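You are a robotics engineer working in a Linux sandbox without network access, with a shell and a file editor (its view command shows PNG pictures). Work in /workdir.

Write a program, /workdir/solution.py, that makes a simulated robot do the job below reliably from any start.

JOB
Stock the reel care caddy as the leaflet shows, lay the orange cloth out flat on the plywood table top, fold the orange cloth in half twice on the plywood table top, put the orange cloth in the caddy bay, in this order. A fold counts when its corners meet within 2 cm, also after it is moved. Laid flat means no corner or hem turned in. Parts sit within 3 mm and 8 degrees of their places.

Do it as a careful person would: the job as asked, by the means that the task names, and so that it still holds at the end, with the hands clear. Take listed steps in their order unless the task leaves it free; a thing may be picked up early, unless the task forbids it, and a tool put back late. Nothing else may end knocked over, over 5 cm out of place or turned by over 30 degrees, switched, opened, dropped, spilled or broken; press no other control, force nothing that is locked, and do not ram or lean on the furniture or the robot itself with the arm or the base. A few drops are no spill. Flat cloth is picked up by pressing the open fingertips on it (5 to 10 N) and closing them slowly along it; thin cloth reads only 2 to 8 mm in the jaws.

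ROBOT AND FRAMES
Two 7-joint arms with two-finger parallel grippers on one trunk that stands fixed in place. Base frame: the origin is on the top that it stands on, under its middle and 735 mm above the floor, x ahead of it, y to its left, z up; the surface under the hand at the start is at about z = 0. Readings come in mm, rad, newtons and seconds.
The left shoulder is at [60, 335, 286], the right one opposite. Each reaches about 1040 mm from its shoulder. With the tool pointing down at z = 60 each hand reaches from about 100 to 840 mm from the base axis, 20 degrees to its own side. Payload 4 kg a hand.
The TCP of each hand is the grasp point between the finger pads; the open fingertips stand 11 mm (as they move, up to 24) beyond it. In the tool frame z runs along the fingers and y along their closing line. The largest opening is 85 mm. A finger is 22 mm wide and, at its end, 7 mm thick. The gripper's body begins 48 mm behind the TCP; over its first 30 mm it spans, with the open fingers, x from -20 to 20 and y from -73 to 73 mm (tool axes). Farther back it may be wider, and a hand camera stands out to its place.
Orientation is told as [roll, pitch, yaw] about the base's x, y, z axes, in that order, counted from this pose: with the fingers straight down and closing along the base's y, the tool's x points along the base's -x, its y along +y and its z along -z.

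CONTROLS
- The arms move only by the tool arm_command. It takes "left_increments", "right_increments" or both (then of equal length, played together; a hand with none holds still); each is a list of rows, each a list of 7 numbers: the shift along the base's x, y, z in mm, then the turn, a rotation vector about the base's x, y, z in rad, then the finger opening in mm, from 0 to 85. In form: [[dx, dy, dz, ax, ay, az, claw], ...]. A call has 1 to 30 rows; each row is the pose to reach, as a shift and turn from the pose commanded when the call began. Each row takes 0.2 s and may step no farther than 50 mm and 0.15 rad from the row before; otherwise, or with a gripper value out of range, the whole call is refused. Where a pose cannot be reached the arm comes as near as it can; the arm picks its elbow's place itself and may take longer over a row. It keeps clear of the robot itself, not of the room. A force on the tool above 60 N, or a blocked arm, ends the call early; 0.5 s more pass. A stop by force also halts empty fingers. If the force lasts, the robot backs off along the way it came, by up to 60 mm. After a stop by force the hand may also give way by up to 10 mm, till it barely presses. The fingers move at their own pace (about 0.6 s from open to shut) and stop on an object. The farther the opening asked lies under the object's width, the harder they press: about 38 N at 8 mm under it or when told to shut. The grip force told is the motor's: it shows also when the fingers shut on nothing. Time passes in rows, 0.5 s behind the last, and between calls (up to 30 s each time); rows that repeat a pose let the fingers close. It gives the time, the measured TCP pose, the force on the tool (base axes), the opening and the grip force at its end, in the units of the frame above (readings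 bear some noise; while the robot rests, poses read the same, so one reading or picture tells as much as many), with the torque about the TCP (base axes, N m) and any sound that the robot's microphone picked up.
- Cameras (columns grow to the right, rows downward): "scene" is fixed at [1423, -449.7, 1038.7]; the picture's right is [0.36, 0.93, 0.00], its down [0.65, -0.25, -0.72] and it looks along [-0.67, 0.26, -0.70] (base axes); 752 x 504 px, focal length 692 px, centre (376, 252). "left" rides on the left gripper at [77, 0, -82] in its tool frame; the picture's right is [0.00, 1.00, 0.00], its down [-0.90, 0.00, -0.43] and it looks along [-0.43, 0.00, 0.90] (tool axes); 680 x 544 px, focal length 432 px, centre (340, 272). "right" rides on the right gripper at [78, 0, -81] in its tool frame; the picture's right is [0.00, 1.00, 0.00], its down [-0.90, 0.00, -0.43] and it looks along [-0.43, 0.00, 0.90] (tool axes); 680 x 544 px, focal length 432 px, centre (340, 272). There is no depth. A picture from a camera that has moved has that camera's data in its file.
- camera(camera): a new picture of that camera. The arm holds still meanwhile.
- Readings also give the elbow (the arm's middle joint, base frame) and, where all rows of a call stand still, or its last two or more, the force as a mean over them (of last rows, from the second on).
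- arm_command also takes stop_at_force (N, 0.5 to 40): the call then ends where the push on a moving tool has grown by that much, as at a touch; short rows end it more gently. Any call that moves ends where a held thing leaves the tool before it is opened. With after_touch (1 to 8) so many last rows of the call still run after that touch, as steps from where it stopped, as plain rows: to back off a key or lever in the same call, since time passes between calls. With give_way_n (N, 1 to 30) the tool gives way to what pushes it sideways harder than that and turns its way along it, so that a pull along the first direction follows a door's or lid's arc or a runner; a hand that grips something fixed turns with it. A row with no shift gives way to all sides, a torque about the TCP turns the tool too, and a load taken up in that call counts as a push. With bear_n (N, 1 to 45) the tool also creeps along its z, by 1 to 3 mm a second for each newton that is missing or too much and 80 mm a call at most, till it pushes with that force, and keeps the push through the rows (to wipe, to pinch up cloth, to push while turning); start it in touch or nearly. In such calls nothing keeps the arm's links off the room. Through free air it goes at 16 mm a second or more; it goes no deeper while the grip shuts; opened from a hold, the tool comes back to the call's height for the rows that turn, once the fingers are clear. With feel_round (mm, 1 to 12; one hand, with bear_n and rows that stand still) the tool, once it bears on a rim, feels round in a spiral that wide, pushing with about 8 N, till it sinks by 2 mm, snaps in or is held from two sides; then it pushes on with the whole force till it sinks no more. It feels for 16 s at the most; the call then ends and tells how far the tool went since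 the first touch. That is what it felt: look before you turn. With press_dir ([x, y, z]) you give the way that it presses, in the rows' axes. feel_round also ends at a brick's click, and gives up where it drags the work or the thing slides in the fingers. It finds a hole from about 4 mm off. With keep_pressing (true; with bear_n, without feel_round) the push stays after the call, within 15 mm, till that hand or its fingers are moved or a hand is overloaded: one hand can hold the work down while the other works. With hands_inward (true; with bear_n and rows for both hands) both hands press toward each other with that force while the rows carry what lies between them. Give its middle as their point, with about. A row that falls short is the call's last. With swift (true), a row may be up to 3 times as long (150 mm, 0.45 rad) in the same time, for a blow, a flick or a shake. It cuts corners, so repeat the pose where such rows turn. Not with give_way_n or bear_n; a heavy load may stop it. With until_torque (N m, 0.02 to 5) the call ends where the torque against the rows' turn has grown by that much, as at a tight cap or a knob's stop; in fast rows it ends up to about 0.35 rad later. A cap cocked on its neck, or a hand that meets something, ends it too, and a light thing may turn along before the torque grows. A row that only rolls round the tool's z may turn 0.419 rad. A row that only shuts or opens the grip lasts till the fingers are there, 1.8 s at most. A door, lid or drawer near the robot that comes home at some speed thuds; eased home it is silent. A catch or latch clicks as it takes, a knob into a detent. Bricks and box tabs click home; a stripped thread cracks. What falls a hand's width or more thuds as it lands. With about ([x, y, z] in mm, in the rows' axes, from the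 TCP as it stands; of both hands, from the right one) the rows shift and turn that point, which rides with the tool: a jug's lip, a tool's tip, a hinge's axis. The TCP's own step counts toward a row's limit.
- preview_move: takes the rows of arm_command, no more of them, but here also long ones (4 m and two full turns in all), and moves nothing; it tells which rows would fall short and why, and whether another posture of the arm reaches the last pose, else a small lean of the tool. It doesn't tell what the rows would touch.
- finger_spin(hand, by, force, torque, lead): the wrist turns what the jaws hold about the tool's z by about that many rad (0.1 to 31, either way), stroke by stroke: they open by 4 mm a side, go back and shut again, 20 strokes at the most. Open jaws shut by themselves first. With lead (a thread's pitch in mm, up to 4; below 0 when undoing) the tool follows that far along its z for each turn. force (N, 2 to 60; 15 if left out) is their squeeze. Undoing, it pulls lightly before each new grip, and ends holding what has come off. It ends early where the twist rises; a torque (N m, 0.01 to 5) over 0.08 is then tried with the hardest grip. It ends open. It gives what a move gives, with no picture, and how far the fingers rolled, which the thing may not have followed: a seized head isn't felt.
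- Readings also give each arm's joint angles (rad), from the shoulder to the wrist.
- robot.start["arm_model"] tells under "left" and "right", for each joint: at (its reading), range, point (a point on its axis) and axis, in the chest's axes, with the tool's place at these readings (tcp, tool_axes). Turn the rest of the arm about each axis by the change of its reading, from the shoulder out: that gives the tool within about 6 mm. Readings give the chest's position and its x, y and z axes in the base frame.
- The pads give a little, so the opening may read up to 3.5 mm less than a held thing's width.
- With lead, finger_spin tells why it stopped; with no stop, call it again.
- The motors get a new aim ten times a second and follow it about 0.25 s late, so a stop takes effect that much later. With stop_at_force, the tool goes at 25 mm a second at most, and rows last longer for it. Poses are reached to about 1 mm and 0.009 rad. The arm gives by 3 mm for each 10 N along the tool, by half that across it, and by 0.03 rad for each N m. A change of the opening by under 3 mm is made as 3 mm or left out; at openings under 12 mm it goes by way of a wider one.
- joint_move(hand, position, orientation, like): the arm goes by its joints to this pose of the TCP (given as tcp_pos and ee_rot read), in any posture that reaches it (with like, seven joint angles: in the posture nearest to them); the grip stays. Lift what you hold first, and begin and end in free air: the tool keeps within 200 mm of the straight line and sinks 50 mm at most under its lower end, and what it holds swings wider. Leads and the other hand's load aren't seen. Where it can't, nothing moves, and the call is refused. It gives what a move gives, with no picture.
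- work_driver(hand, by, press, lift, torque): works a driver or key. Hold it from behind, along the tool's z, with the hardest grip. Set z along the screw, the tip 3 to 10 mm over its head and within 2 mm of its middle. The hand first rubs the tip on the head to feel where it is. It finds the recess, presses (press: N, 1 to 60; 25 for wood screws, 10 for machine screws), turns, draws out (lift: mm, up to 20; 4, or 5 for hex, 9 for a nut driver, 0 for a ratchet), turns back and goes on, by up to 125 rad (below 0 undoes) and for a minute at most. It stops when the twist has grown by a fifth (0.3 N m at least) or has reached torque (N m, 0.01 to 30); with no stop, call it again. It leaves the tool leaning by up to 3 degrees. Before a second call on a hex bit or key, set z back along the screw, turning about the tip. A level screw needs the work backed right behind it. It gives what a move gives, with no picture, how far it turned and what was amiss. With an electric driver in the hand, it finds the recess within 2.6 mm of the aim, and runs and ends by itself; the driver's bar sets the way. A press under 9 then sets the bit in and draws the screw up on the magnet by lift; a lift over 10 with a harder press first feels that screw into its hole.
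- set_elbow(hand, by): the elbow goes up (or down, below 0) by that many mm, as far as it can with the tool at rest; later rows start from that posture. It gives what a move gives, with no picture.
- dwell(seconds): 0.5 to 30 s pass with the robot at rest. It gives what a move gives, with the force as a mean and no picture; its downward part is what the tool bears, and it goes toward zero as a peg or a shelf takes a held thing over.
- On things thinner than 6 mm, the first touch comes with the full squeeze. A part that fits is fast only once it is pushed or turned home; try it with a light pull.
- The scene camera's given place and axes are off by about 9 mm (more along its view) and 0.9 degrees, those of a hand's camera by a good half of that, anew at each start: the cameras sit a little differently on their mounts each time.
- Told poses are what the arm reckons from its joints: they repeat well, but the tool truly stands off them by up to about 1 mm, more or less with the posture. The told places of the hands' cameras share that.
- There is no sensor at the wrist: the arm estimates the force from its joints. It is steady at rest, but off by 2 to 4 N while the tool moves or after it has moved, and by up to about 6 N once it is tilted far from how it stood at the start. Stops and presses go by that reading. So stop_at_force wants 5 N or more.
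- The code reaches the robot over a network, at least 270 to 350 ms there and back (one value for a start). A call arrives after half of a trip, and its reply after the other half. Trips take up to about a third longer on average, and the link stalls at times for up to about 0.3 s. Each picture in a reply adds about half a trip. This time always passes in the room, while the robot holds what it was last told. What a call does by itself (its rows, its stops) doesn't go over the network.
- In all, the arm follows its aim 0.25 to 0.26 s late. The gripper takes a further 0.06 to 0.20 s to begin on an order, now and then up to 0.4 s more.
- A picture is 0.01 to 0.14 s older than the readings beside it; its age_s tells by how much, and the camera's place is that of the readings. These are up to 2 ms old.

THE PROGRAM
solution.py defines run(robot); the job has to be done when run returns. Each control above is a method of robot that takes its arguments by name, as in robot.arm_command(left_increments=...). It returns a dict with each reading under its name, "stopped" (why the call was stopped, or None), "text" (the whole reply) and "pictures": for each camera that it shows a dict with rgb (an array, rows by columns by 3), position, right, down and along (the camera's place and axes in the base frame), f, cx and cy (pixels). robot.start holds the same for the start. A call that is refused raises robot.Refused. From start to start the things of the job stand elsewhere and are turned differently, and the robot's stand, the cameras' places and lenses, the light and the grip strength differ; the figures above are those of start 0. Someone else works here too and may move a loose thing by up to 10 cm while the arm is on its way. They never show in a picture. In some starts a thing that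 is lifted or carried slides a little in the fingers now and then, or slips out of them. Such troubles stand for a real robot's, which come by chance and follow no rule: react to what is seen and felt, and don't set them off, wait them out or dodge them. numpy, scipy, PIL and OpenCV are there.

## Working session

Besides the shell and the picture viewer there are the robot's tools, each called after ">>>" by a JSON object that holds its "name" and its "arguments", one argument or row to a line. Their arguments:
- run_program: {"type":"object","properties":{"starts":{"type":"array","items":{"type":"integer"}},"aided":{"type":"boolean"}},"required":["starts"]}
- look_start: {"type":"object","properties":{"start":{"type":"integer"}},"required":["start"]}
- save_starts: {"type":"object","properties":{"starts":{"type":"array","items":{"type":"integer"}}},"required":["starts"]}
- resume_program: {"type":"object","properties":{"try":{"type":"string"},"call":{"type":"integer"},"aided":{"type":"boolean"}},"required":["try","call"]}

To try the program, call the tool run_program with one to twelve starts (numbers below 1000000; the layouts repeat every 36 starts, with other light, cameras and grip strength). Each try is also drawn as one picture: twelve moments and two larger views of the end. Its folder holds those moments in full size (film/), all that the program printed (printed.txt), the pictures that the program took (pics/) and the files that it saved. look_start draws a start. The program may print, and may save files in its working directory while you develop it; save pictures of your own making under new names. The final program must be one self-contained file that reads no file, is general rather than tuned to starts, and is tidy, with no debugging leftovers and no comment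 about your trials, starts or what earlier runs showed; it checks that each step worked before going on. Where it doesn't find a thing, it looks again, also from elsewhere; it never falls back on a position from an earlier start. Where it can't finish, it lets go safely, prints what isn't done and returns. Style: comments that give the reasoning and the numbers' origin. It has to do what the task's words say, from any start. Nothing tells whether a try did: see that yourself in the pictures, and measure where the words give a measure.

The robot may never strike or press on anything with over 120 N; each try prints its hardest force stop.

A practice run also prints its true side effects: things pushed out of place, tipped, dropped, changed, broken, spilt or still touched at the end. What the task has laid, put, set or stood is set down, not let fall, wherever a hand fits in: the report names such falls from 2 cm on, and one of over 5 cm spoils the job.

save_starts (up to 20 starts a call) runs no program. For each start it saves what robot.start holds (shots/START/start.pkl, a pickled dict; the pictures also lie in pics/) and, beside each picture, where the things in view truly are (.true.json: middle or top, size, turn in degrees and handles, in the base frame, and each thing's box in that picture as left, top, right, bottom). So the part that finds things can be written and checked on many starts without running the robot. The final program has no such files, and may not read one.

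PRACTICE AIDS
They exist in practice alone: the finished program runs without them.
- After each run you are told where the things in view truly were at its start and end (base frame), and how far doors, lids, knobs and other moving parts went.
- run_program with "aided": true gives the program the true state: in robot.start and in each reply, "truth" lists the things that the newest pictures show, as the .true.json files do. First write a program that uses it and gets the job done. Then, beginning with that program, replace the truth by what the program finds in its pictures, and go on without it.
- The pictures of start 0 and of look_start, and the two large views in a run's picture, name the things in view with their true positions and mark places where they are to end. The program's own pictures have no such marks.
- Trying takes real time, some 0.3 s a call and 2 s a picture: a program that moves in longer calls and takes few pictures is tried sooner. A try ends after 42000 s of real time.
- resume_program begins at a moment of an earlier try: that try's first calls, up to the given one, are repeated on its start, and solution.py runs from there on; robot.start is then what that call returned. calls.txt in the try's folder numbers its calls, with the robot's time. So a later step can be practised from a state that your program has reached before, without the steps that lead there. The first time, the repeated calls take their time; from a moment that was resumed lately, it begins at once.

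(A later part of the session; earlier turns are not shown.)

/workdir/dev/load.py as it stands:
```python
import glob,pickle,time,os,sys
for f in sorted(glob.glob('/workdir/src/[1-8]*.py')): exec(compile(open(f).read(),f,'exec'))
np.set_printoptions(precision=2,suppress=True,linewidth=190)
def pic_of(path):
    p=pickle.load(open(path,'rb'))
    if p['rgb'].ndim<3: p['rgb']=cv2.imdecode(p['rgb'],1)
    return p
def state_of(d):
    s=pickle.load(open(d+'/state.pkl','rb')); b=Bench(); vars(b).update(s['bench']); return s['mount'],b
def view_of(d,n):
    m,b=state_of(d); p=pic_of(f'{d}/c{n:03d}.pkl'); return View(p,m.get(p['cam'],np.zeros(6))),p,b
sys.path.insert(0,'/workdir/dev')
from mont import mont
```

```bash
cd /workdir; cat src/70_outline.py src/75_plan.py
```

```text
# -------------------------------------------------------------------- seeing the cloth

SIDE = 310.0            # the cloth's side, measured as it lies flat

# A point of the outline: the way into the cloth there, and how much it is like a true corner.
Corner = namedtuple("Corner", "point inward score")


def fit_line(points):
    """Middle, direction (from the first point to the last) and scatter of the points."""
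    middle = points.mean(0)
    _, spread, axes = np.linalg.svd(points - middle, full_matrices=False)
    return (middle, axes[0] * np.sign(axes[0] @ (points[-1] - points[0])),
            spread[1] / np.sqrt(len(points)))


def crossing(a, b):
    """Where two level lines, each (point, direction, ...), meet."""
    return a[0] + a[1] * np.cross(b[0] - a[0], b[1])[2] / (np.cross(a[1], b[1])[2] + 1e-9)


def border_of(quad, count):
    return np.concatenate([np.linspace(a, b, count, endpoint=False)
                           for a, b in zip(quad, np.roll(quad, -1, 0))])


class Outline:
    """The cloth as it lies, seen from above at one cell a millimetre."""

    def __init__(self, cells, mask, whole):
        self.origin, self.whole, self.area = cells[0, 0], whole, float(mask.sum())
        self.centre = cells[mask].mean(0)
        self.depth = distance_transform_edt(mask) - distance_transform_edt(~mask)
        border = cv2.findContours(mask.astype(np.uint8), cv2.RETR_EXTERNAL,
                                  cv2.CHAIN_APPROX_NONE)[0][0][::-1, 0]
        border = gaussian_filter1d(cells[border[:, 1], border[:, 0]], 1.5, axis=0, mode="wrap")
        length = np.cumsum(np.linalg.norm(border - np.roll(border, 1, 0), axis=1))
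        steps = np.arange(length[0], length[-1], 1.0)
        # Counterclockwise, a point each millimetre.
        self.border = np.column_stack([np.interp(steps, length, c) for c in border.T])

    def inside(self, points):
        """How far the points lie inside the outline."""
        index = (points - self.origin)[..., 1::-1]
        return map_coordinates(self.depth, index.reshape(-1, 2).T, order=1,
                               mode="nearest").reshape(index.shape[:-1])

    def corners(self):
        """The outline's tips. A true corner is sharp and square, between straight hems; or it
        ends a narrow point of bunched cloth, while a fold makes a wide one."""
        border, found = self.border, []
        before, after = (unit(s * (np.roll(border, -s * 22, 0) - border)) for s in (-1, 1))
        bend = np.arctan2(np.cross(before, after)[:, 2], (before * after).sum(1))
        for i in np.flatnonzero((bend > 0.45) & (bend == maximum_filter1d(bend, 45, mode="wrap"))):
            a, b = (fit_line(border.take(i + s * np.arange(5, 38), 0, mode="wrap")) for s in (-1, 1))
            misfit = [np.arcsin(a[1] @ b[1]) / 0.3, max(a[2], b[2]) / 1.5,
                      dist(crossing(a, b), border[i]) / 8]
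            arms = unit(border.take([i - 70, i + 70], 0, mode="wrap") - border[i])
            spread = np.arctan2(np.cross(arms[1], arms[0])[2], arms[0] @ arms[1]) % (2 * np.pi)
            found.append(Corner(border[i], unit(a[1] + b[1]),
                                1 / (1 + np.square(misfit).sum()) - 0.35 * (spread - np.pi / 2)))
        return found

    def quad(self):
        """The four-cornered figure that fits the outline, counterclockwise."""
        box = cv2.boxPoints(cv2.minAreaRect(self.border[:, :2].astype(np.float32)))
        quad = np.array([at(p, self.origin[2]) for p in box])
        for _ in range(2):
            lines = []
            for a, b in zip(quad, np.roll(quad, -1, 0)):
                marks = np.linspace(a, b, 50)[4:-4]
                nearest = np.linalg.norm(marks[:, None] - self.border, axis=2).argmin(1)
                lines.append(fit_line(self.border[nearest]))
            quad = np.array([crossing(lines[k - 1], lines[k]) for k in range(4)])
        return quad

    def square(self, front):
        """The corners that the cloth would have if all of it lay flat; None if it is far from
        that. If it is too short, the hem toward front is taken to be the one turned in."""
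        quad = self.quad()
        quad = np.roll(quad, -np.argmax((quad + np.roll(quad, -1, 0)) @ front), 0)
        for near, far in ((0, 3), (1, 2)):
            if SIDE - 60 < dist(quad[near], quad[far]) < SIDE - 16:
                quad[near] = quad[far] + unit(quad[near] - quad[far]) * (SIDE - 4)
        sides = np.linalg.norm(quad - np.roll(quad, -1, 0), axis=1)
        askew = abs(dist(quad[0], quad[2]) - dist(quad[1], quad[3]))
        return quad if np.abs(sides - SIDE).max() < 16 and askew < 45 else None

    def lack_at(self, point):
        """From the outline out to the point; nothing if the cloth covers it."""
        nearest = self.border[np.linalg.norm(self.border - point, axis=1).argmin()]
        return (point - nearest) * (self.inside(point) < 0)

    def excess(self, long, short):
        """By how much the outline is longer, wider and more askew than a rectangle of that size."""
        quad = self.quad()
        sides = np.linalg.norm(quad - np.roll(quad, -1, 0), axis=1)
        sides = np.roll(sides, int(sides[::2].sum() < sides[1::2].sum()))
        return np.append(sides - [long, short] * 2, (dist(quad[0], quad[2]) - dist(quad[1], quad[3])) / 2)


def box_corners(low, high):
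    return np.array(list(itertools.product(*zip(low, high))), float)


def see_cloth(view, bench, hand, centre):
    """The largest patch on the table that is much redder than the plywood, or None."""
    cells = grid(centre, (400, 400), 1.0, 2.0)
    pixels = view.project(cells)

    def behind(box):
        covered = np.zeros(view.grey.shape, np.float32)
        hull = view.project(to_base(bench.caddy[hand], box_corners(box[0] - 2, box[1] + 2)))
        cv2.fillConvexPoly(covered, cv2.convexHull(hull.clip(-9999, 9999).astype(np.int32)), 1.0)
        return view.sample(covered, pixels) > 0.5

    room, seen, caddy = bench.room_at(cells), view.sees(pixels), behind(WALLS)
    table = seen & (room > 10) & ~caddy
    if table.sum() < 20000:
        return None
    tones = view.sample(view.tones(bench.white[hand]), pixels)
    red, yellow, _ = np.moveaxis(tones - np.percentile(tones[table], 25, axis=0), -1, 0)
    # The cloth is 0.33 redder than the plywood; its border is half way up. The caddy's wood is
    # as red, but only 0.15 yellower where the cloth is 0.45.
    mask = ((red > 0.18) & seen & ~behind(RACK)
            & np.where(caddy, cv2.GaussianBlur(yellow, (0, 0), 1.5) > 0.32, room > -30))
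    mask = cv2.morphologyEx(mask.astype(np.uint8), cv2.MORPH_OPEN, np.ones((3, 3), np.uint8))
    labels = cv2.connectedComponents(mask, connectivity=4)[1]
    mask = binary_fill_holes(labels == np.bincount(labels[(mask > 0) & ((room > 0) | caddy)],
                                                   minlength=2).argmax())
    if not 0.08 < mask.sum() / SIDE ** 2 < 1.5:
        return None
    rim = cv2.dilate(mask.astype(np.uint8), np.ones((5, 5), np.uint8)) > 0
    whole = seen[rim].all() and not (rim[[0, -1]].any() or rim[:, [0, -1]].any())
    return Outline(cells, mask, whole)


# ------------------------------------------------------------- planning with the cloth

# One way to hang the cloth and lay it down: the opening of the pinches and the span between
# them, what hangs under the fingertips, the size in which it comes to lie, and how far it is
# dragged to pull it straight. A pinch takes half its opening up into the jaws. Two layers only
# buckle together over the widest opening; with less, the lower one slips.
Drape = namedtuple("Drape", "opening span hang length width drag")
SPREAD = Drape(40.0, 200.0, 295.0, SIDE, SIDE, 60.0)
FIRST_FOLD = Drape(40.0, 266.0, 138.0, SIDE / 2, SIDE, 80.0)
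SECOND_FOLD = Drape(WIDE, 108.0, 120.0, SIDE / 2, SIDE / 2, 80.0)
CARRY = Drape(WIDE, 0.0, 100.0, SIDE / 2, SIDE / 2, 40.0)

# Where the held line comes to rest: its middle, its heading, and the way the cloth trails.
Lane = namedtuple("Lane", "middle heading trail")
Spot = namedtuple("Spot", "cost point closing")


def fingertip(pose):
    """The spot that the shut fingers pinch: of leaning ones it is toward their lower edge."""
    x, _, z = axes_of(pose).T
    return pose[:3] + 24 * z - 8 * np.clip(x[2] / 0.15, -1, 1) * x


def tips_at(point, facing, lean, opening=0.0):
    pose = pose_at(point, facing, lean, opening)
    return changed(pose, by=point - fingertip(pose))


def touching(point, facing, lean, opening):
    """The pose whose fingertips just touch one layer of cloth there."""
    pose = tips_at(point, facing, lean, opening)
    return changed(pose, z=point[2] + 1 + tip_drop(pose))


def workable(bench, poses, margin=8):
    return (all(can_take(hand, pose) and bench.clearance(hand, pose) > margin
                for hand, pose in poses.items()) and (len(poses) < 2 or gap_between(poses) > 6))


def cheapest(options, count=None):
    return sorted(options, key=lambda option: option[0])[:count]


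def pinch_poses(bench, hand, spots, opening):
    """(cost, pose) of pinches there. Both fingertips must touch, so they lean only sideways."""
    options = []
    for (cost, point, closing), side in itertools.product(spots, (-1, 1)):
        facing = closing + side * np.pi / 2
        twist = abs(wrap(facing - heading(outward(hand, point))))
        floors = floor_under(bench.frame(), point + np.outer([-1, 0, 1], toward(closing)) * (opening / 2 + 14))
        if twist < TWIST and dist(point[:2], SHOULDER[hand][:2]) < 940 and floors.max() == floors.min() < RACK_Z:
            for lean in np.radians(np.arange(-42, 43, 7)):
                pose = touching(at(point, floors[0]), facing, toward(facing) * lean, opening)
                # Bench.clearance takes the bay as filled to the brim.
                if workable(bench, {hand: changed(pose, by=UP * RACK_Z * (floors[0] > 0))}, 4):
                    options.append((cost + 3 * lean ** 2 + 0.03 * twist ** 2, pose))
    return cheapest(options)


def pinch_pairs(bench, ends, opening):
    """(cost, poses by hand), cheapest first, for a hand at one of the spots of each end."""
    pairs = []
    for order in (ends, ends[::-1]):
        left, right = (pinch_poses(bench, *job, opening)[:16] for job in zip(HANDS, order))
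        pairs += [(a[0] + b[0], dict(zip(HANDS, (a[1], b[1])))) for a in left for b in right]
    return (pair for pair in cheapest(pairs) if gap_between(pair[1]) > 12)


def corner_spots(outline, corner, partner, offset):
    """Pinches that far from the tip along its hem, with both fingertips on the cloth."""
    hem = max((turn(side * np.pi / 4) @ corner.inward for side in (-1, 1)),
              key=lambda hem: hem @ (partner - corner.point))
    wanted = corner.point + hem * offset
    points, spots = grid(wanted, (45, 45), 3, 0).reshape(-1, 3), []
    for turned in np.radians(np.arange(-90, 90, 22.5)):
        closing = heading(hem) + turned
        pads = np.array([toward(closing) * s * (SPREAD.opening / 2 + 5)
                         + toward(closing + np.pi / 2) * t for s in (-1, 0, 1) for t in (-10, 10)])
        good = points[(outline.inside(points[:, None] + pads) > 2).all(1)]
        if len(good):
            away = np.linalg.norm(good - wanted, axis=1)
            # A ridge along the hem would leave the hem creased under; one across it doesn't.
            spots.append(Spot(away.min() / 30 + 2 * abs(turned), good[away.argmin()], closing))
    return spots


def fold_pinches(bench, quad, drape, count=1):
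    """Pinch pairs at both ends of a line that halves the longer sides, closing across it."""
    pairs = []
    for k in (0, 1):
        a, b, c, d = np.roll(quad, k, 0)
        if dist(a, b) > 0.75 * dist(b, c):
            ends = (a + b) / 2, (c + d) / 2
            inset = unit(ends[1] - ends[0]) * (drape.width - drape.span) / 2
            spots = [[Spot(0, point, heading(inset) + np.pi / 2)]
                     for point in (ends[0] + inset, ends[1] - inset)]
            pairs += itertools.islice((pair for pair in itertools.islice(pinch_pairs(
                bench, spots, drape.opening), 6) if Hold(pair[1]).lifts(bench, drape)), count)
    return cheapest(pairs)


def laid_quad(lane, drape):
    return np.array([lane.middle + toward(lane.heading) * a * drape.width / 2
                     + lane.trail * (drape.hang - b * drape.length)
                     for a, b in ((-1, 1), (1, 1), (1, 0), (-1, 0))])


def laying(lane, drape):
    """Where the pinches' middle passes: down a slope, so the hem trails from its first touch."""
    hang, drag = drape.hang, drape.drag
    return [lane.middle + lane.trail * back + UP * up for back, up in
            ((hang + drag + 20, hang + 28), (hang + drag / 2 - 10, hang - 22), (drag / 2 + 25, 40),
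             (15, 18), (0, 14))]


class Hold:
    """The hands on the cloth as one frame. A rigid hold keeps the leans of its pinches and only
    nods about their line; otherwise the hands lean as little as they can."""

    def __init__(self, poses, rigid=True):
        self.hands, self.rigid = list(poses), rigid
        tips = np.array([fingertip(pose) for pose in poses.values()])
        self.middle, self.span = at(tips.mean(0), 0), dist(tips[0, :2], tips[-1, :2])
        self.heading = heading(tips[-1] - tips[0]) if self.span else poses[self.hands[0]][3]
        self.facings = [pose[3] - self.heading for pose in poses.values()]
        self.leans = [turn(-self.heading) @ at(pose[4:6], 0) * rigid for pose in poses.values()]

    def poses(self, middle, angle):
        """The hands' poses with the pinches' middle there and their line at that heading."""
        along, across = toward(angle), toward(angle + np.pi / 2)
        for apart in [0] if self.rigid else np.arange(0, 0.9, 0.08):
            poses = {}
            for hand, side, facing, lean in zip(self.hands, (-1, 1), self.facings, self.leans):
                point = middle + along * side * self.span / 2
                way = outward(hand, point)
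                way = across * np.sign(across @ way) if self.rigid else way
                for extra in np.arange(0, 1.3, 0.05):
                    pose = tips_at(point, angle + facing, turn(angle) @ lean + way * extra - along * side * apart)
                    if dist(pose[:3] - WRIST_BACK * axes_of(pose)[:, 2], SHOULDER[hand]) <= LONGEST:
                        break
                poses[hand] = pose
            if len(poses) < 2 or gap_between(poses) > 12:
                break
        return poses

    def lifts(self, bench, drape):
        return workable(bench, self.poses(at(self.middle, drape.hang + 43), self.heading), 4)

    def way_to(self, bench, lane, drape):
        """The (middle, heading) places from the pinches up, over and down the lane; or None."""
        down = laying(lane, drape)
        # With one hand it may turn either way round; two hands never change sides.
        last = self.heading + wrap(lane.heading - self.heading)
        over = [(self.middle + at(down[0] - self.middle, 0) * t, self.heading + (last - self.heading) * t)
                for t in np.linspace(0, 1, 7)]

        def brushes(places):
            return bench.over_tall_things(np.array([p + toward(angle) * drape.width * t for p, angle in places
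                                                    for t in np.linspace(-0.5, 0.5, 7)]))

        z = down[0][2] + 15 + TALLEST * brushes(over[1:])
        way = ([(at(self.middle, up), self.heading) for up in (40, z / 2)]
               + [(at(p, z), angle) for p, angle in over] + [(p, last) for p in down])
        checks = [way[k] for k in (-1, -5, -4, 5, 2)] + [(at(down[-1], 150), last)]   # and to leave
        if brushes(way[-5:-3]) or not all(workable(bench, self.poses(*place), 4) for place in checks):
            return None
        return way


def bay_lanes(bench):
    """Along the rack, so that the hem comes down 20 mm inside one end wall and is dragged off it."""
    caddy = bench.frame()
    for side, turned in itertools.product((-1, 1), (-np.pi / 2, np.pi / 2)):
        u = side * (BAY_HALF[0] - 20 - (CARRY.hang + CARRY.drag + 20))
        yield Lane(to_base(caddy, (u, BAY_MIDDLE[1] - 3, BAY_Z)), caddy[2] + turned, side * toward(caddy[2]))


def carry_plans(bench, quad, trail, lanes):
    """(cost, poses, lane, way) to take the folded cloth by its last fold, with one finger behind
    it on the table, and lay it in one of the lanes."""
    a, b = sorted(quad, key=lambda corner: corner @ trail)[:2]
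    across = np.cross(unit(at(b - a, 0)), UP)
    across *= np.sign(across @ trail)
    spot, plans = Spot(0, (a + b) / 2 + across * (CARRY.opening / 2 - 8), heading(across)), []
    for hand in HANDS:
        for (cost, pose), lane in itertools.product(pinch_poses(bench, hand, [spot], CARRY.opening)[:2], lanes):
            hold = Hold({hand: pose})
            way = hold.way_to(bench, lane, CARRY)
            turns_over = (across @ toward(hold.heading + np.pi / 2)) * (lane.trail @ toward(lane.heading + np.pi / 2)) < 0
            if way:
                plans.append((cost + 0.1 * abs(wrap(lane.heading - hold.heading)) + V["carry_flip"] * turns_over, {hand: pose}, lane, way))
    return cheapest(plans)


class Lanes:
    """The places where cloth can be laid in one way, best first. then(lane) is the cost of
    taking it up from there for the next step."""

    def __init__(self, bench, drape, then):
        self.bench, self.drape, self.then = bench, drape, functools.cache(lambda k: then(self.all[k][1]))
        middles = bench.cells[::4, ::4].reshape(-1, 3)
        middles, self.all = middles[bench.cloth_room(middles) > 25], []
        # From the left hand's pinch to the right hand's is the base's -y, give or take 105 degrees.
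        for angle, side in itertools.product(np.radians(np.arange(-195, 16, 15)), (-1, 1)):
            trail = np.cross(UP, toward(angle)) * side
            quad = laid_quad(Lane(0, angle, trail), drape)
            # The hem comes down farther back and is dragged to its place.
            room, landing = (bench.cloth_room(middles[:, None] + border_of(quad, 5) + trail * back).min(1)
                             for back in (0, drape.drag - 20))
            cost = np.maximum(60 - np.minimum(room, landing + 15), 0) / 20 + 100 * (room < 28) + 100 * (landing < 15)
            for hand, end in zip(HANDS, (-0.5, 0.5)):
                # With the fingers plumb an arm reaches 720 mm; in the air it may lean for more.
                for back, easy in ((0, 700), (drape.hang + drape.drag, 820)):
                    point = middles + toward(angle) * end * drape.span + trail * back
                    reach = np.linalg.norm((point - SHOULDER[hand])[:, :2], axis=1)
                    cost += (np.maximum(np.maximum(reach - easy, 430 - reach), 0) / 130) ** 2
                cost += (np.linalg.norm((middles + quad.mean(0) - SHOULDER[hand])[:, :2], axis=1) / 800) ** 4
            self.all += [(cost[k], Lane(middles[k], angle, trail)) for k in np.argsort(cost)[:8] if cost[k] < 15]
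        self.all = cheapest(self.all)

    def best(self, hold, extra=lambda lane: 0):
        """(cost, lane, way) of the best one that these hands can follow; extra is a further cost."""
        best = np.inf, None, None
        for cost, k in cheapest((cost + 0.25 * abs(wrap(lane.heading - hold.heading)) + extra(lane), k)
                                for k, (cost, lane) in enumerate(self.all)):
            if cost > best[0] - 0.3:
                break
            way = hold.way_to(self.bench, self.all[k][1], self.drape)
            if way and cost + self.then(k) < best[0]:
                best = cost + self.then(k), self.all[k][1], way
        return best


def least_cost(options):
    return options[0][0] if options else 6.0
```

```bash
cd /workdir; cat src/80_cloth.py src/90_run.py; cat dev/raw.py; ls runs/037_start6/pics | head -50
```

```text
# ------------------------------------------------------------------ handling the cloth

V = dict(bonus=lambda a, b: 0, offset=26, flip=-6, wipe=True, first=40.0, carry_wipe=False, carry_flip=1.0)


class Folding:
    """Spreads the cloth, folds it twice and lays it in the bay."""

    def __init__(self, rig, bench):
        self.rig, self.bench = rig, bench
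        self.spot, self.lane = None, None    # where the cloth was last seen or laid
        self.chance = np.random.default_rng(0)
        self.lanes = {
            SPREAD: Lanes(bench, SPREAD, lambda lane: least_cost(
                fold_pinches(bench, laid_quad(lane, SPREAD), FIRST_FOLD))),
            FIRST_FOLD: Lanes(bench, FIRST_FOLD, lambda lane: least_cost(
                fold_pinches(bench, laid_quad(lane, FIRST_FOLD), SECOND_FOLD))),
            SECOND_FOLD: Lanes(bench, SECOND_FOLD, lambda lane: least_cost(
                carry_plans(bench, laid_quad(lane, SECOND_FOLD), lane.trail, list(bay_lanes(bench)))))}

    def alone(self, hand, goal):
        """One hand goes to the goal, the other out of its way."""
        return travel_both(self.rig, self.bench, {hand: goal, other(hand): parking(other(hand))})

    def look_at(self, spot, height):
        hand = nearer_hand(spot)
        for height in range(height, 601, 40):
            pose = overlook(hand, spot, height)
            if pose is not None and self.bench.clearance(hand, pose) > 15 and self.alone(hand, pose):
                return see_cloth(self.rig.look(hand), self.bench, hand, spot)
        return None

    def look(self, height=520):
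        """Look down on the cloth till a picture shows all of it; search the table if need be."""
        spots = [to_base(self.bench.frame(), (u, v, 0)) for u, v in
                 ((380, 0), (380, -250), (380, 250), (0, -250), (-380, 0))]
        spots = [self.spot] * (self.spot is not None) + spots
        for _ in range(9):
            outline = self.look_at(spots.pop(0), height) if spots else None
            if outline is not None:
                self.spot = outline.centre
                if outline.whole:
                    return outline
                spots.insert(0, outline.centre)
            height = 600
        raise Trouble("the cloth wasn't found")

    def holding(self, hand):
        return self.rig.opening[hand] == 0 and self.rig.width(hand) > 1.1

    def bear(self, changes, force, steps):
        """Press the fingertips on the table while each hand goes to its (opening, shift)."""
        ways = {}
        for hand, (opening, shift) in changes.items():
            here = self.rig.pose(hand)
            ways[hand] = [here] * 7    # the push takes over a second to build up
            for share in np.minimum(np.arange(1, steps + 3) / steps, 1):
                pose = changed(here, opening=here[6] + (opening - here[6]) * share, by=shift * share)
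                ways[hand].append(changed(pose, by=UP * (tip_drop(pose) - tip_drop(here))))
        self.rig.move(ways, bear_n=force, press_dir=[0, 0, -1])

    def sideways(self, poses, share):
        """For each hand that share of its opening, along its jaws and toward the other hand."""
        middle = np.mean([pose[:3] for pose in poses.values()], 0)
        jaws = {hand: at(axes_of(pose)[:, 1], 0) for hand, pose in poses.items()}
        return {hand: jaws[hand] * (jaws[hand] @ unit(at(middle - pose[:3], 0))) * share
                for hand, pose in poses.items()}

    def pinch(self, poses, rigid=True):
        """Press the open fingertips on the cloth and close them slowly; gives the hold or None."""
        rig = self.rig
        hover = {hand: reaching(hand, changed(pose, by=70 * UP)) for hand, pose in poses.items()}
        if not travel_both(rig, self.bench, {hand: hover.get(hand, parking(hand)) for hand in HANDS}):
            return None
        for up, step in ((22, 45), (5, 8)):
            rig.move({hand: [changed(pose, by=up * UP)] for hand, pose in poses.items()}, step)
        # The cloth between two hands can't stretch: the inner fingertips stay where they are.
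        opening = max(pose[6] for pose in poses.values())
        shifts = self.sideways(poses, opening / 2)
        self.bear({hand: (0, shifts[hand]) for hand in poses}, 8, int(opening / 8))
        hold = Hold({hand: rig.pose(hand) for hand in poses}, rigid)
        rig.move({hand: [changed(rig.pose(hand), by=12 * UP)] for hand in poses})
        if all(map(self.holding, poses)):
            return hold
        self.smooth_out(poses, opening)
        return None

    def withdraw(self, hands, opening, away=np.zeros(3)):
        rig = self.rig
        rig.move({hand: [changed(rig.pose(hand), opening=opening)] * 2
                  + [reaching(hand, changed(rig.pose(hand), opening=opening, by=by))
                     for by in (away + 15 * UP, away + 100 * UP)] for hand in hands}, 25)

    def smooth_out(self, hands, opening):
        """Undo the pinches: the fingertips press on the cloth as they open, and pull it flat."""
        rig = self.rig
        rig.move({hand: [changed(rig.pose(hand), by=-8 * UP)] for hand in hands}, 8)
        shifts = self.sideways({hand: rig.pose(hand) for hand in hands}, -opening / 2)
        self.bear({hand: (opening, shifts[hand]) for hand in hands}, 5, 6)
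        self.withdraw(hands, opening)

    def carry(self, hold, places, step=22.0, **options):
        """Move the hold through these (middle, heading) places."""
        stations = [hold.poses(*place) for place in places]
        for _ in range(3):   # a hand that loses the cloth stops the call
            if not self.rig.move({hand: [poses[hand] for poses in stations] for hand in hold.hands},
                                 step, **options) or options:
                break
            here = self.rig.pose(hold.hands[0])
            nearest = np.argmin([dist(poses[hold.hands[0]][:3], here[:3]) for poses in stations])
            stations = stations[min(nearest + 1, len(stations) - 1):]
        hold.middle, hold.heading = places[-1]

    def stretch(self, hold):
        """Move the hands apart till the cloth between them is taut."""
        rig, along, widest = self.rig, toward(hold.heading), 1.3 * SIDE
        left, right = hold.hands
        for _ in range(8):
            hold.span = widest
            self.carry(hold, [(hold.middle, hold.heading)], stop_at_force=6)
            hold.span = dist(*(fingertip(rig.pose(hand)) for hand in hold.hands))
            pull = (rig.force(left) - rig.force(right)) @ along / 2
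            if pull > 2.5 or hold.span > widest - 5 or not all(map(self.holding, hold.hands)):
                break
        hold.span -= 4 + 2 * max(pull, 0)   # the arms give by about 1 mm a newton each
        print("NOTE stretch", round(hold.span), round(pull, 1))

    def lay(self, hold, way, lane, drape):
        """Follow the way that Hold.way_to gave, or its end; its last five places are the lane."""
        self.carry(hold, way[:-4])
        self.rig.wait(0.5)   # till it hangs still
        self.carry(hold, way[-4:], step=18)
        self.spot, self.lane = laid_quad(lane, drape).mean(0), lane

    def spread_plans(self, outline, flip):
        """Ways to hang the cloth from two tips, best first: neighbouring true corners are best.
        flip is the merit of laying it with its other face up."""
        pairs = []
        for a, b in itertools.combinations(outline.corners(), 2):
            apart = dist(a.point, b.point) / SIDE
            merit = a.score + b.score + 0.7 * min(apart, 1) - 8 * max(apart - 1.03, 0) + V["bonus"](a, b)
            pairs += [(self.chance.normal(0, 0.05) - merit, a, b)] * (apart > 0.4)
        plans = []
        for flaw, a, b in cheapest(pairs):
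            if plans and flaw + 0.15 > least_cost(cheapest(plans)):
                break
            # A pinch close to a true corner would leave it creased.
            offset = V["offset"] if dist(a.point, b.point) > 0.85 * SIDE else 25
            ends = [corner_spots(outline, a, b.point, offset), corner_spots(outline, b, a.point, offset)]
            for cost, poses in itertools.islice(pinch_pairs(self.bench, ends, SPREAD.opening), 2):
                hold = Hold(poses, False)
                across = toward(hold.heading + np.pi / 2)
                body = np.clip((outline.centre - hold.middle) @ across / 80, -1, 1)
                hold.span = max(hold.span, 220)

                def turns_over(lane):
                    return -body * (lane.trail @ toward(lane.heading + np.pi / 2))

                extra, lane, way = self.lanes[SPREAD].best(
                    hold, lambda lane: abs(flip) - flip * turns_over(lane))
                if lane:
                    plans.append((flaw + 0.1 * (cost + 0.5 * extra), poses, lane, way, turns_over(lane)))
        return cheapest(plans)

    def spread(self, outline, flip):
        plans = self.spread_plans(outline, flip)
        if not plans:
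            return self.drag(outline)
        _, poses, lane, way, turned_over = plans[0]
        print("NOTE spread", round(_, 2), [(fingertip(q)[:2].round(), round(np.degrees(wrap(q[3] - Hold(poses).heading - np.pi / 2, np.pi)))) for q in poses.values()], lane, "over %.1f" % turned_over)
        hold = self.pinch(poses, False)
        if hold is None:
            return
        easiest = min(range(2, len(way) - 4), key=lambda k: max(
            dist(way[k][0], shoulder) for shoulder in SHOULDER.values()))
        self.carry(hold, way[:easiest + 1])
        if all(map(self.holding, HANDS)):
            self.stretch(hold)
        self.lay(hold, way[easiest:], lane, SPREAD)
        if turned_over > 0.3:
            self.withdraw(HANDS, 16, -30 * lane.trail)   # brushes the held hem forward
        else:
            self.smooth_out(HANDS, SPREAD.opening + 8)

    def drag(self, outline):
        """With one hand, hang the cloth from a tip and lay it where both arms reach it."""
        options = [(cost - 3 * corner.score, hand, pose) for corner in outline.corners() for hand in HANDS
                   for cost, pose in pinch_poses(self.bench, hand, corner_spots(
                       outline, corner, outline.centre, 15), SPREAD.opening)[:2]]
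        for _, hand, pose in cheapest(options, 8):
            _, lane, way = self.lanes[SPREAD].best(Hold({hand: pose}, False))
            if lane:
                print("NOTE drag", hand, pose, lane)
                hold = self.pinch({hand: pose}, False)
                if hold:
                    self.lay(hold, way, lane, SPREAD)
                    self.withdraw([hand], SPREAD.opening)
                return
        raise Trouble("the cloth lies where no hand can pinch it")

    def sweep(self, point, lack):
        """Brush what is turned over there outward with the shut fingertips, and press it flat."""
        rig, out, options = self.rig, unit(lack), []
        ends = [point - lack * 2 - out * 30, point - out * 9]
        for hand, turned, far, tilt in itertools.product(HANDS, (0, -1, 1), np.arange(0, 1, 0.1), (0, 0.3)):
            lean = outward(hand, point) * far + out * tilt
            poses = [touching(at(p, 0), heading(outward(hand, point)) + turned, lean, 0) for p in ends]
            if all(workable(self.bench, {hand: changed(pose, by=UP * up)}, 2)
                   for pose in poses for up in (0, 40)):
                options.append((far + tilt + 0.1 * abs(turned), hand, poses))
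        for _, hand, (first, last) in cheapest(options, 1):
            if self.alone(hand, changed(first, by=40 * UP)):
                rig.go(hand, changed(first, by=6 * UP), changed(last, by=4 * UP), step=12)
                self.bear({hand: (0, out * 4)}, 5, 1)
                rig.go(hand, changed(rig.pose(hand), by=40 * UP))

    def tidy(self, outline):
        """Turn out the corners and hems of cloth that is nearly flat; gives its outline once it
        lies flat, else None."""
        doubtful = None
        # A crease springs back to 55 degrees when ironed, which leaves a corner 8 mm short.
        for allowed in (7, 12, 12):
            square = outline.square(self.front())
            if square is None:
                return None
            faults = [(point, outline.lack_at(point)) for a, b in zip(square, np.roll(square, 1, 0))
                      for point in np.linspace(a, b, 5)[1:-1]]
            faults = [fault for fault in faults if np.linalg.norm(fault[1]) > 12]
            # Seen aslant a raised corner seems to lie flat, so look at each from straight above.
            for corner in square:
                if doubtful is None or any(dist(corner, point) < 100 for point, _ in doubtful):
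                    lack = (self.look_at(corner, 220) or outline).lack_at(corner)
                    print("NOTE corner", corner[:2].round(), "lack %.0f overview %.0f" % (np.linalg.norm(lack), np.linalg.norm(outline.lack_at(corner))))
                    faults += [(corner, lack)] * int(np.linalg.norm(lack) > allowed)
            if not faults:
                return outline
            if doubtful and (allowed == 12 and sum(np.linalg.norm(lack) for _, lack in faults)
                             > sum(np.linalg.norm(lack) for _, lack in doubtful) - 8):
                return None
            for fault in faults:
                print("NOTE sweep", fault[0][:2].round(), fault[1][:2].round())
                self.sweep(*fault)
            outline, doubtful = self.look(), faults
        return None

    def fold(self, outline, drape):
        """Lift the cloth by the line that halves it, so that it hangs double, and lay it down."""
        plans = []
        for cost, poses in fold_pinches(self.bench, outline.quad(), drape, 3):
            extra, lane, way = self.lanes[drape].best(Hold(poses))
            plans += [(cost + extra, poses, lane, way)] * bool(lane)
        for cost, poses, lane, way in cheapest(plans, 1):
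            print("NOTE fold", round(cost, 2), [q.round(2).tolist() for q in poses.values()], lane)
            if drape == FIRST_FOLD and V["first"] != drape.opening:
                poses = {h: touching(at(fingertip(q), 0), q[3], q[4:6], V["first"]) for h, q in poses.items()}
            hold = self.pinch(poses)
            if hold:
                self.lay(hold, way, lane, drape)
                self.withdraw(HANDS, drape.opening / 2, -12 * lane.trail)
                return True
        return False

    def stow(self, outline, lanes):
        for _, poses, lane, way in carry_plans(self.bench, outline.quad(), self.lane.trail, lanes)[:1]:
            print("NOTE stow", round(_, 2), [q.round(2).tolist() for q in poses.values()], lane)
            hold = self.pinch(poses)
            if hold:
                self.lay(hold, way, lane, CARRY)
                if V["carry_wipe"]:
                    self.smooth_out(poses, 70)
                else:
                    self.withdraw(poses, 60)
                return True
        return False

    def flatten(self):
        """Spread the cloth till it lies flat; gives its outline then."""
        for _ in range(12):
            outline = self.look()
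            nearly = outline.square(self.front()) is not None
            flat = self.tidy(outline)
            if flat:
                return flat
            # What brushing doesn't turn out is tucked under, and must be brought to the top.
            self.spread(self.look() if nearly else outline, 6.0 if nearly else V["flip"])
        raise Trouble("the cloth doesn't lie flat")

    def front(self):
        return -self.lane.trail if self.lane else UP
def run(robot):
    rig = Rig(robot)
    bench = survey(rig)
    Stocking(rig, bench).stock()
    for hand in HANDS:
        park(rig, bench, hand)
"""raw.py run cols width n...: raw pictures side by side"""
exec(open('/workdir/dev/load.py').read())
d='runs/'+sys.argv[1]; cols,w=int(sys.argv[2]),int(sys.argv[3]); ims=[]
for n in sys.argv[4:]:
    p=pic_of(f'{d}/c{int(n):03d}.pkl'); im=p['rgb']
    if p['cam']=='scene':
        t=[x for x in p['truth'] if x['name']=='orange cloth'][0]; q=np.array(t['centre'])+[0,0,30]-p['position']; u,v=[int(c+p['f']*(q@p[k])/(q@p['along'])) for c,k in((p['cx'],'right'),(p['cy'],'down'))]
        im=cv2.getRectSubPix(np.ascontiguousarray(im),(225,180),(u,v))
    im=cv2.resize(im,(w,int(w*.8))); cv2.putText(im,n,(3,14),0,0.5,(0,0,0),1); ims.append(im)
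while len(ims)%cols: ims.append(ims[0]*0)
cv2.imwrite('tmp/v.jpg',np.vstack([np.hstack(ims[k:k+cols]) for k in range(0,len(ims),cols)])[...,::-1],[1,88])
113_scene.json
113_scene.png
122_right.json
122_right.png
124_right.json
124_right.png
125_scene.json
125_scene.png
132_scene.json
132_scene.png
136_scene.json
136_scene.png
138_scene.json
138_scene.png
140_scene.json
140_scene.png
142_scene.json
142_scene.png
146_scene.json
146_scene.png
148_scene.json
148_scene.png
150_scene.json
150_scene.png
152_scene.json
152_scene.png
156_scene.json
156_scene.png
158_scene.json
158_scene.png
160_scene.json
160_scene.png
162_scene.json
162_scene.png
165_right.json
165_right.png
167_right.json
167_right.png
168_scene.json
168_scene.png
```

```bash
cd /workdir; python3 dev/raw.py 037_start6 3 500 11 17 21 23 25 53
```

```text
(no output)
```

View /workdir/tmp/v.jpg

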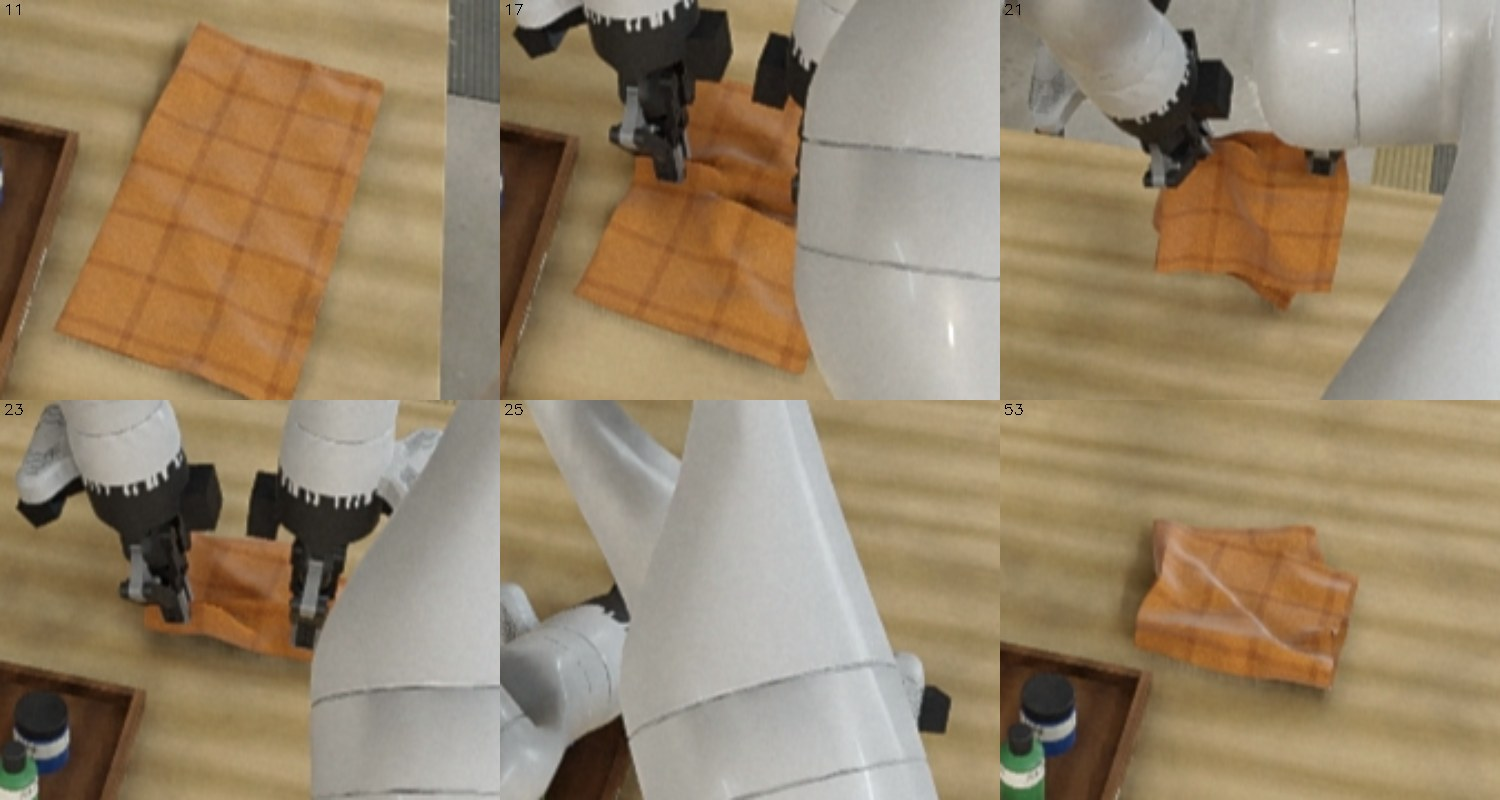

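```bash
cd /workdir; cat dev/l2.py; cat dev/hook.py | head -80; cat dev/dry.py dev/mock.py; sed -n 88,96p runs/036_start6/calls.txt; grep -h TRUTH runs/036_start6/printed.txt | head
```

```text
def dev_run(robot):
    rig, bench, F = resume_rig(robot, '033_start6'); F.spot = np.array([665., -28, 0]); X, Y = np.eye(3)[:2]
    lab_slide(F, 'right', [((666, -28), 1.57), ((695, -110), 1.45), ((735, -110), 0.8), ((765, -60), 0.3), ((770, -10), 0)]); F.spot = np.array([770., -10, 0])
    ol = F.look(360); peek('fold1'); options = end_pinches(bench, ol.quad())
    for o in options: print(o)
    cost, poses, a, b = options[0]; along = unit(at(b - a, 0)); inward = np.cross(UP, along)
    tip0 = min(own(), key=lambda p: dist(p, (a + b) / 2))
    hold = pinch_with(F, poses, 0 * X); peek('pinched', inward); print(hold.middle, hold.heading, hold.span)
    m0, h0 = hold.middle, hold.heading; end = m0 + inward * 65
    P = lambda s, z: (end + inward * s + UP * z, h0)
    F.carry(hold, [(at(m0, 40), h0), (m0 + inward * 40 + UP * 170, h0), P(-130, 255)]); rig.wait(0.5); peek('hang', inward)
    for h in HANDS: peek('hang', inward, h)
    F.carry(hold, [P(-120, 235), P(-45, 200), P(150, 75), P(120, 70)], step=20)
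    for h in HANDS: peek('lower', inward, h)
    o = own(); low = o[np.argsort(o[:, 2])[:2]]; print('low', low)
    corner = min((a, b), key=lambda p: dist(p, tip0)); end2 = at(low.mean(0), 0) + (m0 - at(corner, 0)); print('end2', end2, end)
    F.carry(hold, [(end2 + inward * s + UP * z, h0) for s, z in ((90, 68), (45, 50), (12, 28), (0, 17))], step=18); peek('laid', inward)
    unpinch(F, HANDS, 85, 0 * X); F.spot = end2 + inward * 30; peek('released', inward)
    ol = F.look(280); peek('fold2', inward); print(ol.excess(SIDE / 2, SIDE / 2), ol.quad())


# ======================= dev harness
import sys, os, time, pickle, traceback
np.set_printoptions(precision=2, suppress=True, linewidth=200)
class _Proxy:
    def __init__(s, robot):
        s.r, s.start, s.Refused, s.n, s.np, s.t0 = robot, robot.start, robot.Refused, 0, 0, time.time(); s.truth = {}
        s.keep(robot.start)
    def keep(s, rep):
        for t in rep.get('truth') or []: s.truth[t['name']] = t
    def __getattr__(s, name):
        f = getattr(s.r, name)
        def call(**kw):
            s.n += 1
            try: rep = f(**kw)
            except s.Refused as e:
                print('  #REFUSED', name, e); s.n -= 1; raise
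            s.keep(rep)
            if name == 'camera':
                cam = kw['camera']; s.last = rep['pictures'][cam]; pic = dict(s.last); s.np += 1
                pic['truth'] = rep.get('truth'); pic['cam'] = cam; pic['read'] = {k: v for k, v in rep.items() if k not in ('pictures', 'truth')}
                pic['rgb'] = cv2.imencode('.jpg', np.ascontiguousarray(pic['rgb']), [1, 97, cv2.IMWRITE_JPEG_SAMPLING_FACTOR, 0x111111])[1]
                pickle.dump(pic, open('c%03d.pkl' % s.n, 'wb')); print('  #%d picture %s' % (s.n, cam))
            elif name != 'preview_move':
                hands = [h for h in HANDS if h + '_increments' in kw or kw.get('hand') == h] or []
                opts = {k: v for k, v in kw.items() if 'increments' not in k and k not in ('hand', 'position', 'orientation', 'like')}
                o = '  #%d %.0fs/%.0fr %s %s' % (s.n, rep.get('clock', 0), time.time() - s.t0, name if name != 'arm_command' else '', opts or '')
                for h in hands:
                    o += ' | %s %s F%s w%.1f g%.0f q3,5,6,7 %s ez%d' % (h[0], np.round(rep[h + '_tcp_pos'], 1), np.round(rep[h + '_force']).astype(int), rep[h + '_gripper_width'], rep[h + '_grip_force'], np.round(np.array(rep[h + '_joint angles'])[[2, 4, 5, 6]], 1), rep[h + '_elbow'][2])
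                if rep.get('stopped'): o += ' STOP: ' + rep['stopped'][:110]
                for l in rep.get('text', '').split('\n'):
                    if any(w in l.lower() for w in ('sound', 'heard', 'thud', 'short', 'felt', 'note')): o += ' TXT: ' + l[:160]
                print(o)
            return rep
        return call
_run = run
def run(robot):
    global PROXY
    out = sys.stdout; sys.stdout = open('log.txt', 'w', buffering=1); PROXY = _Proxy(robot)
    try: (dev_run if 'dev_run' in globals() else _run)(PROXY)
    except Exception:
        traceback.print_exc(file=sys.stdout); print(traceback.format_exc()[-300:], file=out)
    sys.stdout = out
def save_state(rig, bench, name='state.pkl'):
    pickle.dump(dict(mount=rig.mount, bench=vars(bench)), open(name, 'wb'))
def load_state(rig, path):
    d = pickle.load(open(path, 'rb')); rig.mount = d['mount']; bench = Bench(); vars(bench).update(d['bench']); return bench
_survey = survey
def survey(rig):
    bench = _survey(rig); save_state(rig, bench)
    print('survey', bench.caddy, bench.leaflet, rig.mount)
    return bench
def _show(x):
    if isinstance(x, Sighting): return 'S(%s %s %.2f)' % (np.round(x.foot, 1), np.round(x.axis, 2), x.score)
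    if isinstance(x, Part): return x.name
    if isinstance(x, (float, np.floating)): return '%.2f' % x
    if isinstance(x, (tuple, list)): return '(' + ', '.join(map(_show, x[:6])) + ')'
    if isinstance(x, np.ndarray): return str(np.round(x, 2)) if x.size < 13 else 'arr'
    if isinstance(x, (str, int, bool, np.bool_, type(None))): return str(x)
    return '.'
def trace(owner, name, args=True):
    f = owner[name] if isinstance(owner, dict) else getattr(owner, name)
    def g(*a, **k):
        t = time.process_time(); r = f(*a, **k)
        print('%s(%s) -> %s [%.1fs]' % (name, ', '.join(x for x in map(_show, a) if x not in ('.', 'arr')) if args else '', _show(r), time.process_time() - t)); return r
    owner.__setitem__(name, g) if isinstance(owner, dict) else setattr(owner, name, g)
for _n in ('find_in_grip', 'fit_freely', 'find_standing', 'find_lying', 'in_its_hole'): trace(globals(), _n)
for _n in ('take', 'insert', 'stand_at'): trace(Stocking, _n)
_fr = fit_rack
def fit_rack(view, pose, free_height=False):
    r = _fr(view, pose, free_height); print('fit_rack %.2f' % r[0], np.round((r[1] - pose) * [1, 1, 100], 2)); return r
"""dry.py: the lab in solution.py against the mock; args: quads as python list of (x0,x1,y0,y1)"""
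exec(open('/workdir/dev/mock.py').read())
exec(open('/workdir/solution.py').read()); os.chdir('/workdir/tmp')
quads=[[(a,c),(b,c),(b,d),(a,d)] for a,b,c,d in eval(sys.argv[1])]
def _l(self,*a,**k): return polygon(np.array([at(p,2) for p in (quads.pop(0) if len(quads)>1 else quads[0])]))
Folding.look=_l
class P: n=0; truth={'orange cloth':dict(own_corners=[[790,-195,1],[790,115,1],[650,60,130],[650,-150,130]],top_z=1,lies_open=1)}
PROXY=P(); Mock.camera=lambda s,camera:s.rep(); m=Mock()
_mv=Rig.move
def mv(self,ways,*a,**k):
    for h,w in ways.items():
        for q in w:
            if not can_take(h,q): print('!! cannot take',h,q)
    return _mv(self,ways,*a,**k)
Rig.move=mv
dev_run(m); print('clock',m.clock,'calls',m.n)
exec(open('/workdir/dev/load.py').read())
class Mock:
    class Refused(Exception): pass
    def __init__(s):
        s.st = {}; s.clock = 0; s.n = 0; s.p = {h: parking(h)[:3].copy() for h in HANDS}; s.R = {h: axes_of(parking(h)) for h in HANDS}; s.w = dict.fromkeys(HANDS, 85.0); s.start = s.rep(); s.worst = []
    def rep(s):
        r = dict(stopped=None, clock=s.clock)
        for h in HANDS:
            r[h + '_tcp_pos'] = s.p[h].copy(); r[h + '_ee_rot'] = Rot.from_matrix(s.R[h] @ DOWN_AXES).as_euler('xyz'); r[h + '_gripper_width'] = max(s.w[h], 3); r[h + '_force'] = np.array([0, -3 * (1 if h == 'left' else -1), 0.]); r[h + '_grip_force'] = 30
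        return r
    def arm_command(s, **k):
        s.n += 1; n = 0
        for h in HANDS:
            rows = k.get(h + '_increments')
            if rows:
                rows = np.array(rows); n = len(rows); assert n <= 30
                prev = np.zeros(7)
                for r in rows:
                    assert dist(r[:3], prev[:3]) <= 50, (r, prev); assert (Rot.from_rotvec(r[3:6]) * Rot.from_rotvec(prev[3:6]).inv()).magnitude() <= 0.15, (r, prev); assert 0 <= r[6] <= 85; prev = r
                if 'stop_at_force' in k and len(k) > 2: rows = rows[:max(1, n // 3)]
                s.p[h] = s.p[h] + rows[-1][:3]; s.R[h] = Rot.from_rotvec(rows[-1][3:6]).as_matrix() @ s.R[h]; s.w[h] = rows[-1][6]
        s.clock += 0.2 * n + 0.9; return s.rep()
    def dwell(s, seconds): s.clock += seconds + 0.4; return s.rep()
def polygon(q):
    cells = grid(np.mean(q, 0), (400, 400), 1.0, 2.0); m = np.zeros(cells.shape[:2], np.uint8); cv2.fillPoly(m, [np.round(np.array(q)[:, :2] - cells[0, 0, :2]).astype(np.int32)], 1); return Outline(cells, m > 0, True)
88 246.2 s arm_command
89 248.7 s arm_command
90 249.1 s camera
91 252.2 s arm_command
92 252.6 s camera
93 253.3 s camera
94 258.8 s arm_command
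95 260.2 s arm_command
96 261.7 s arm_command
```

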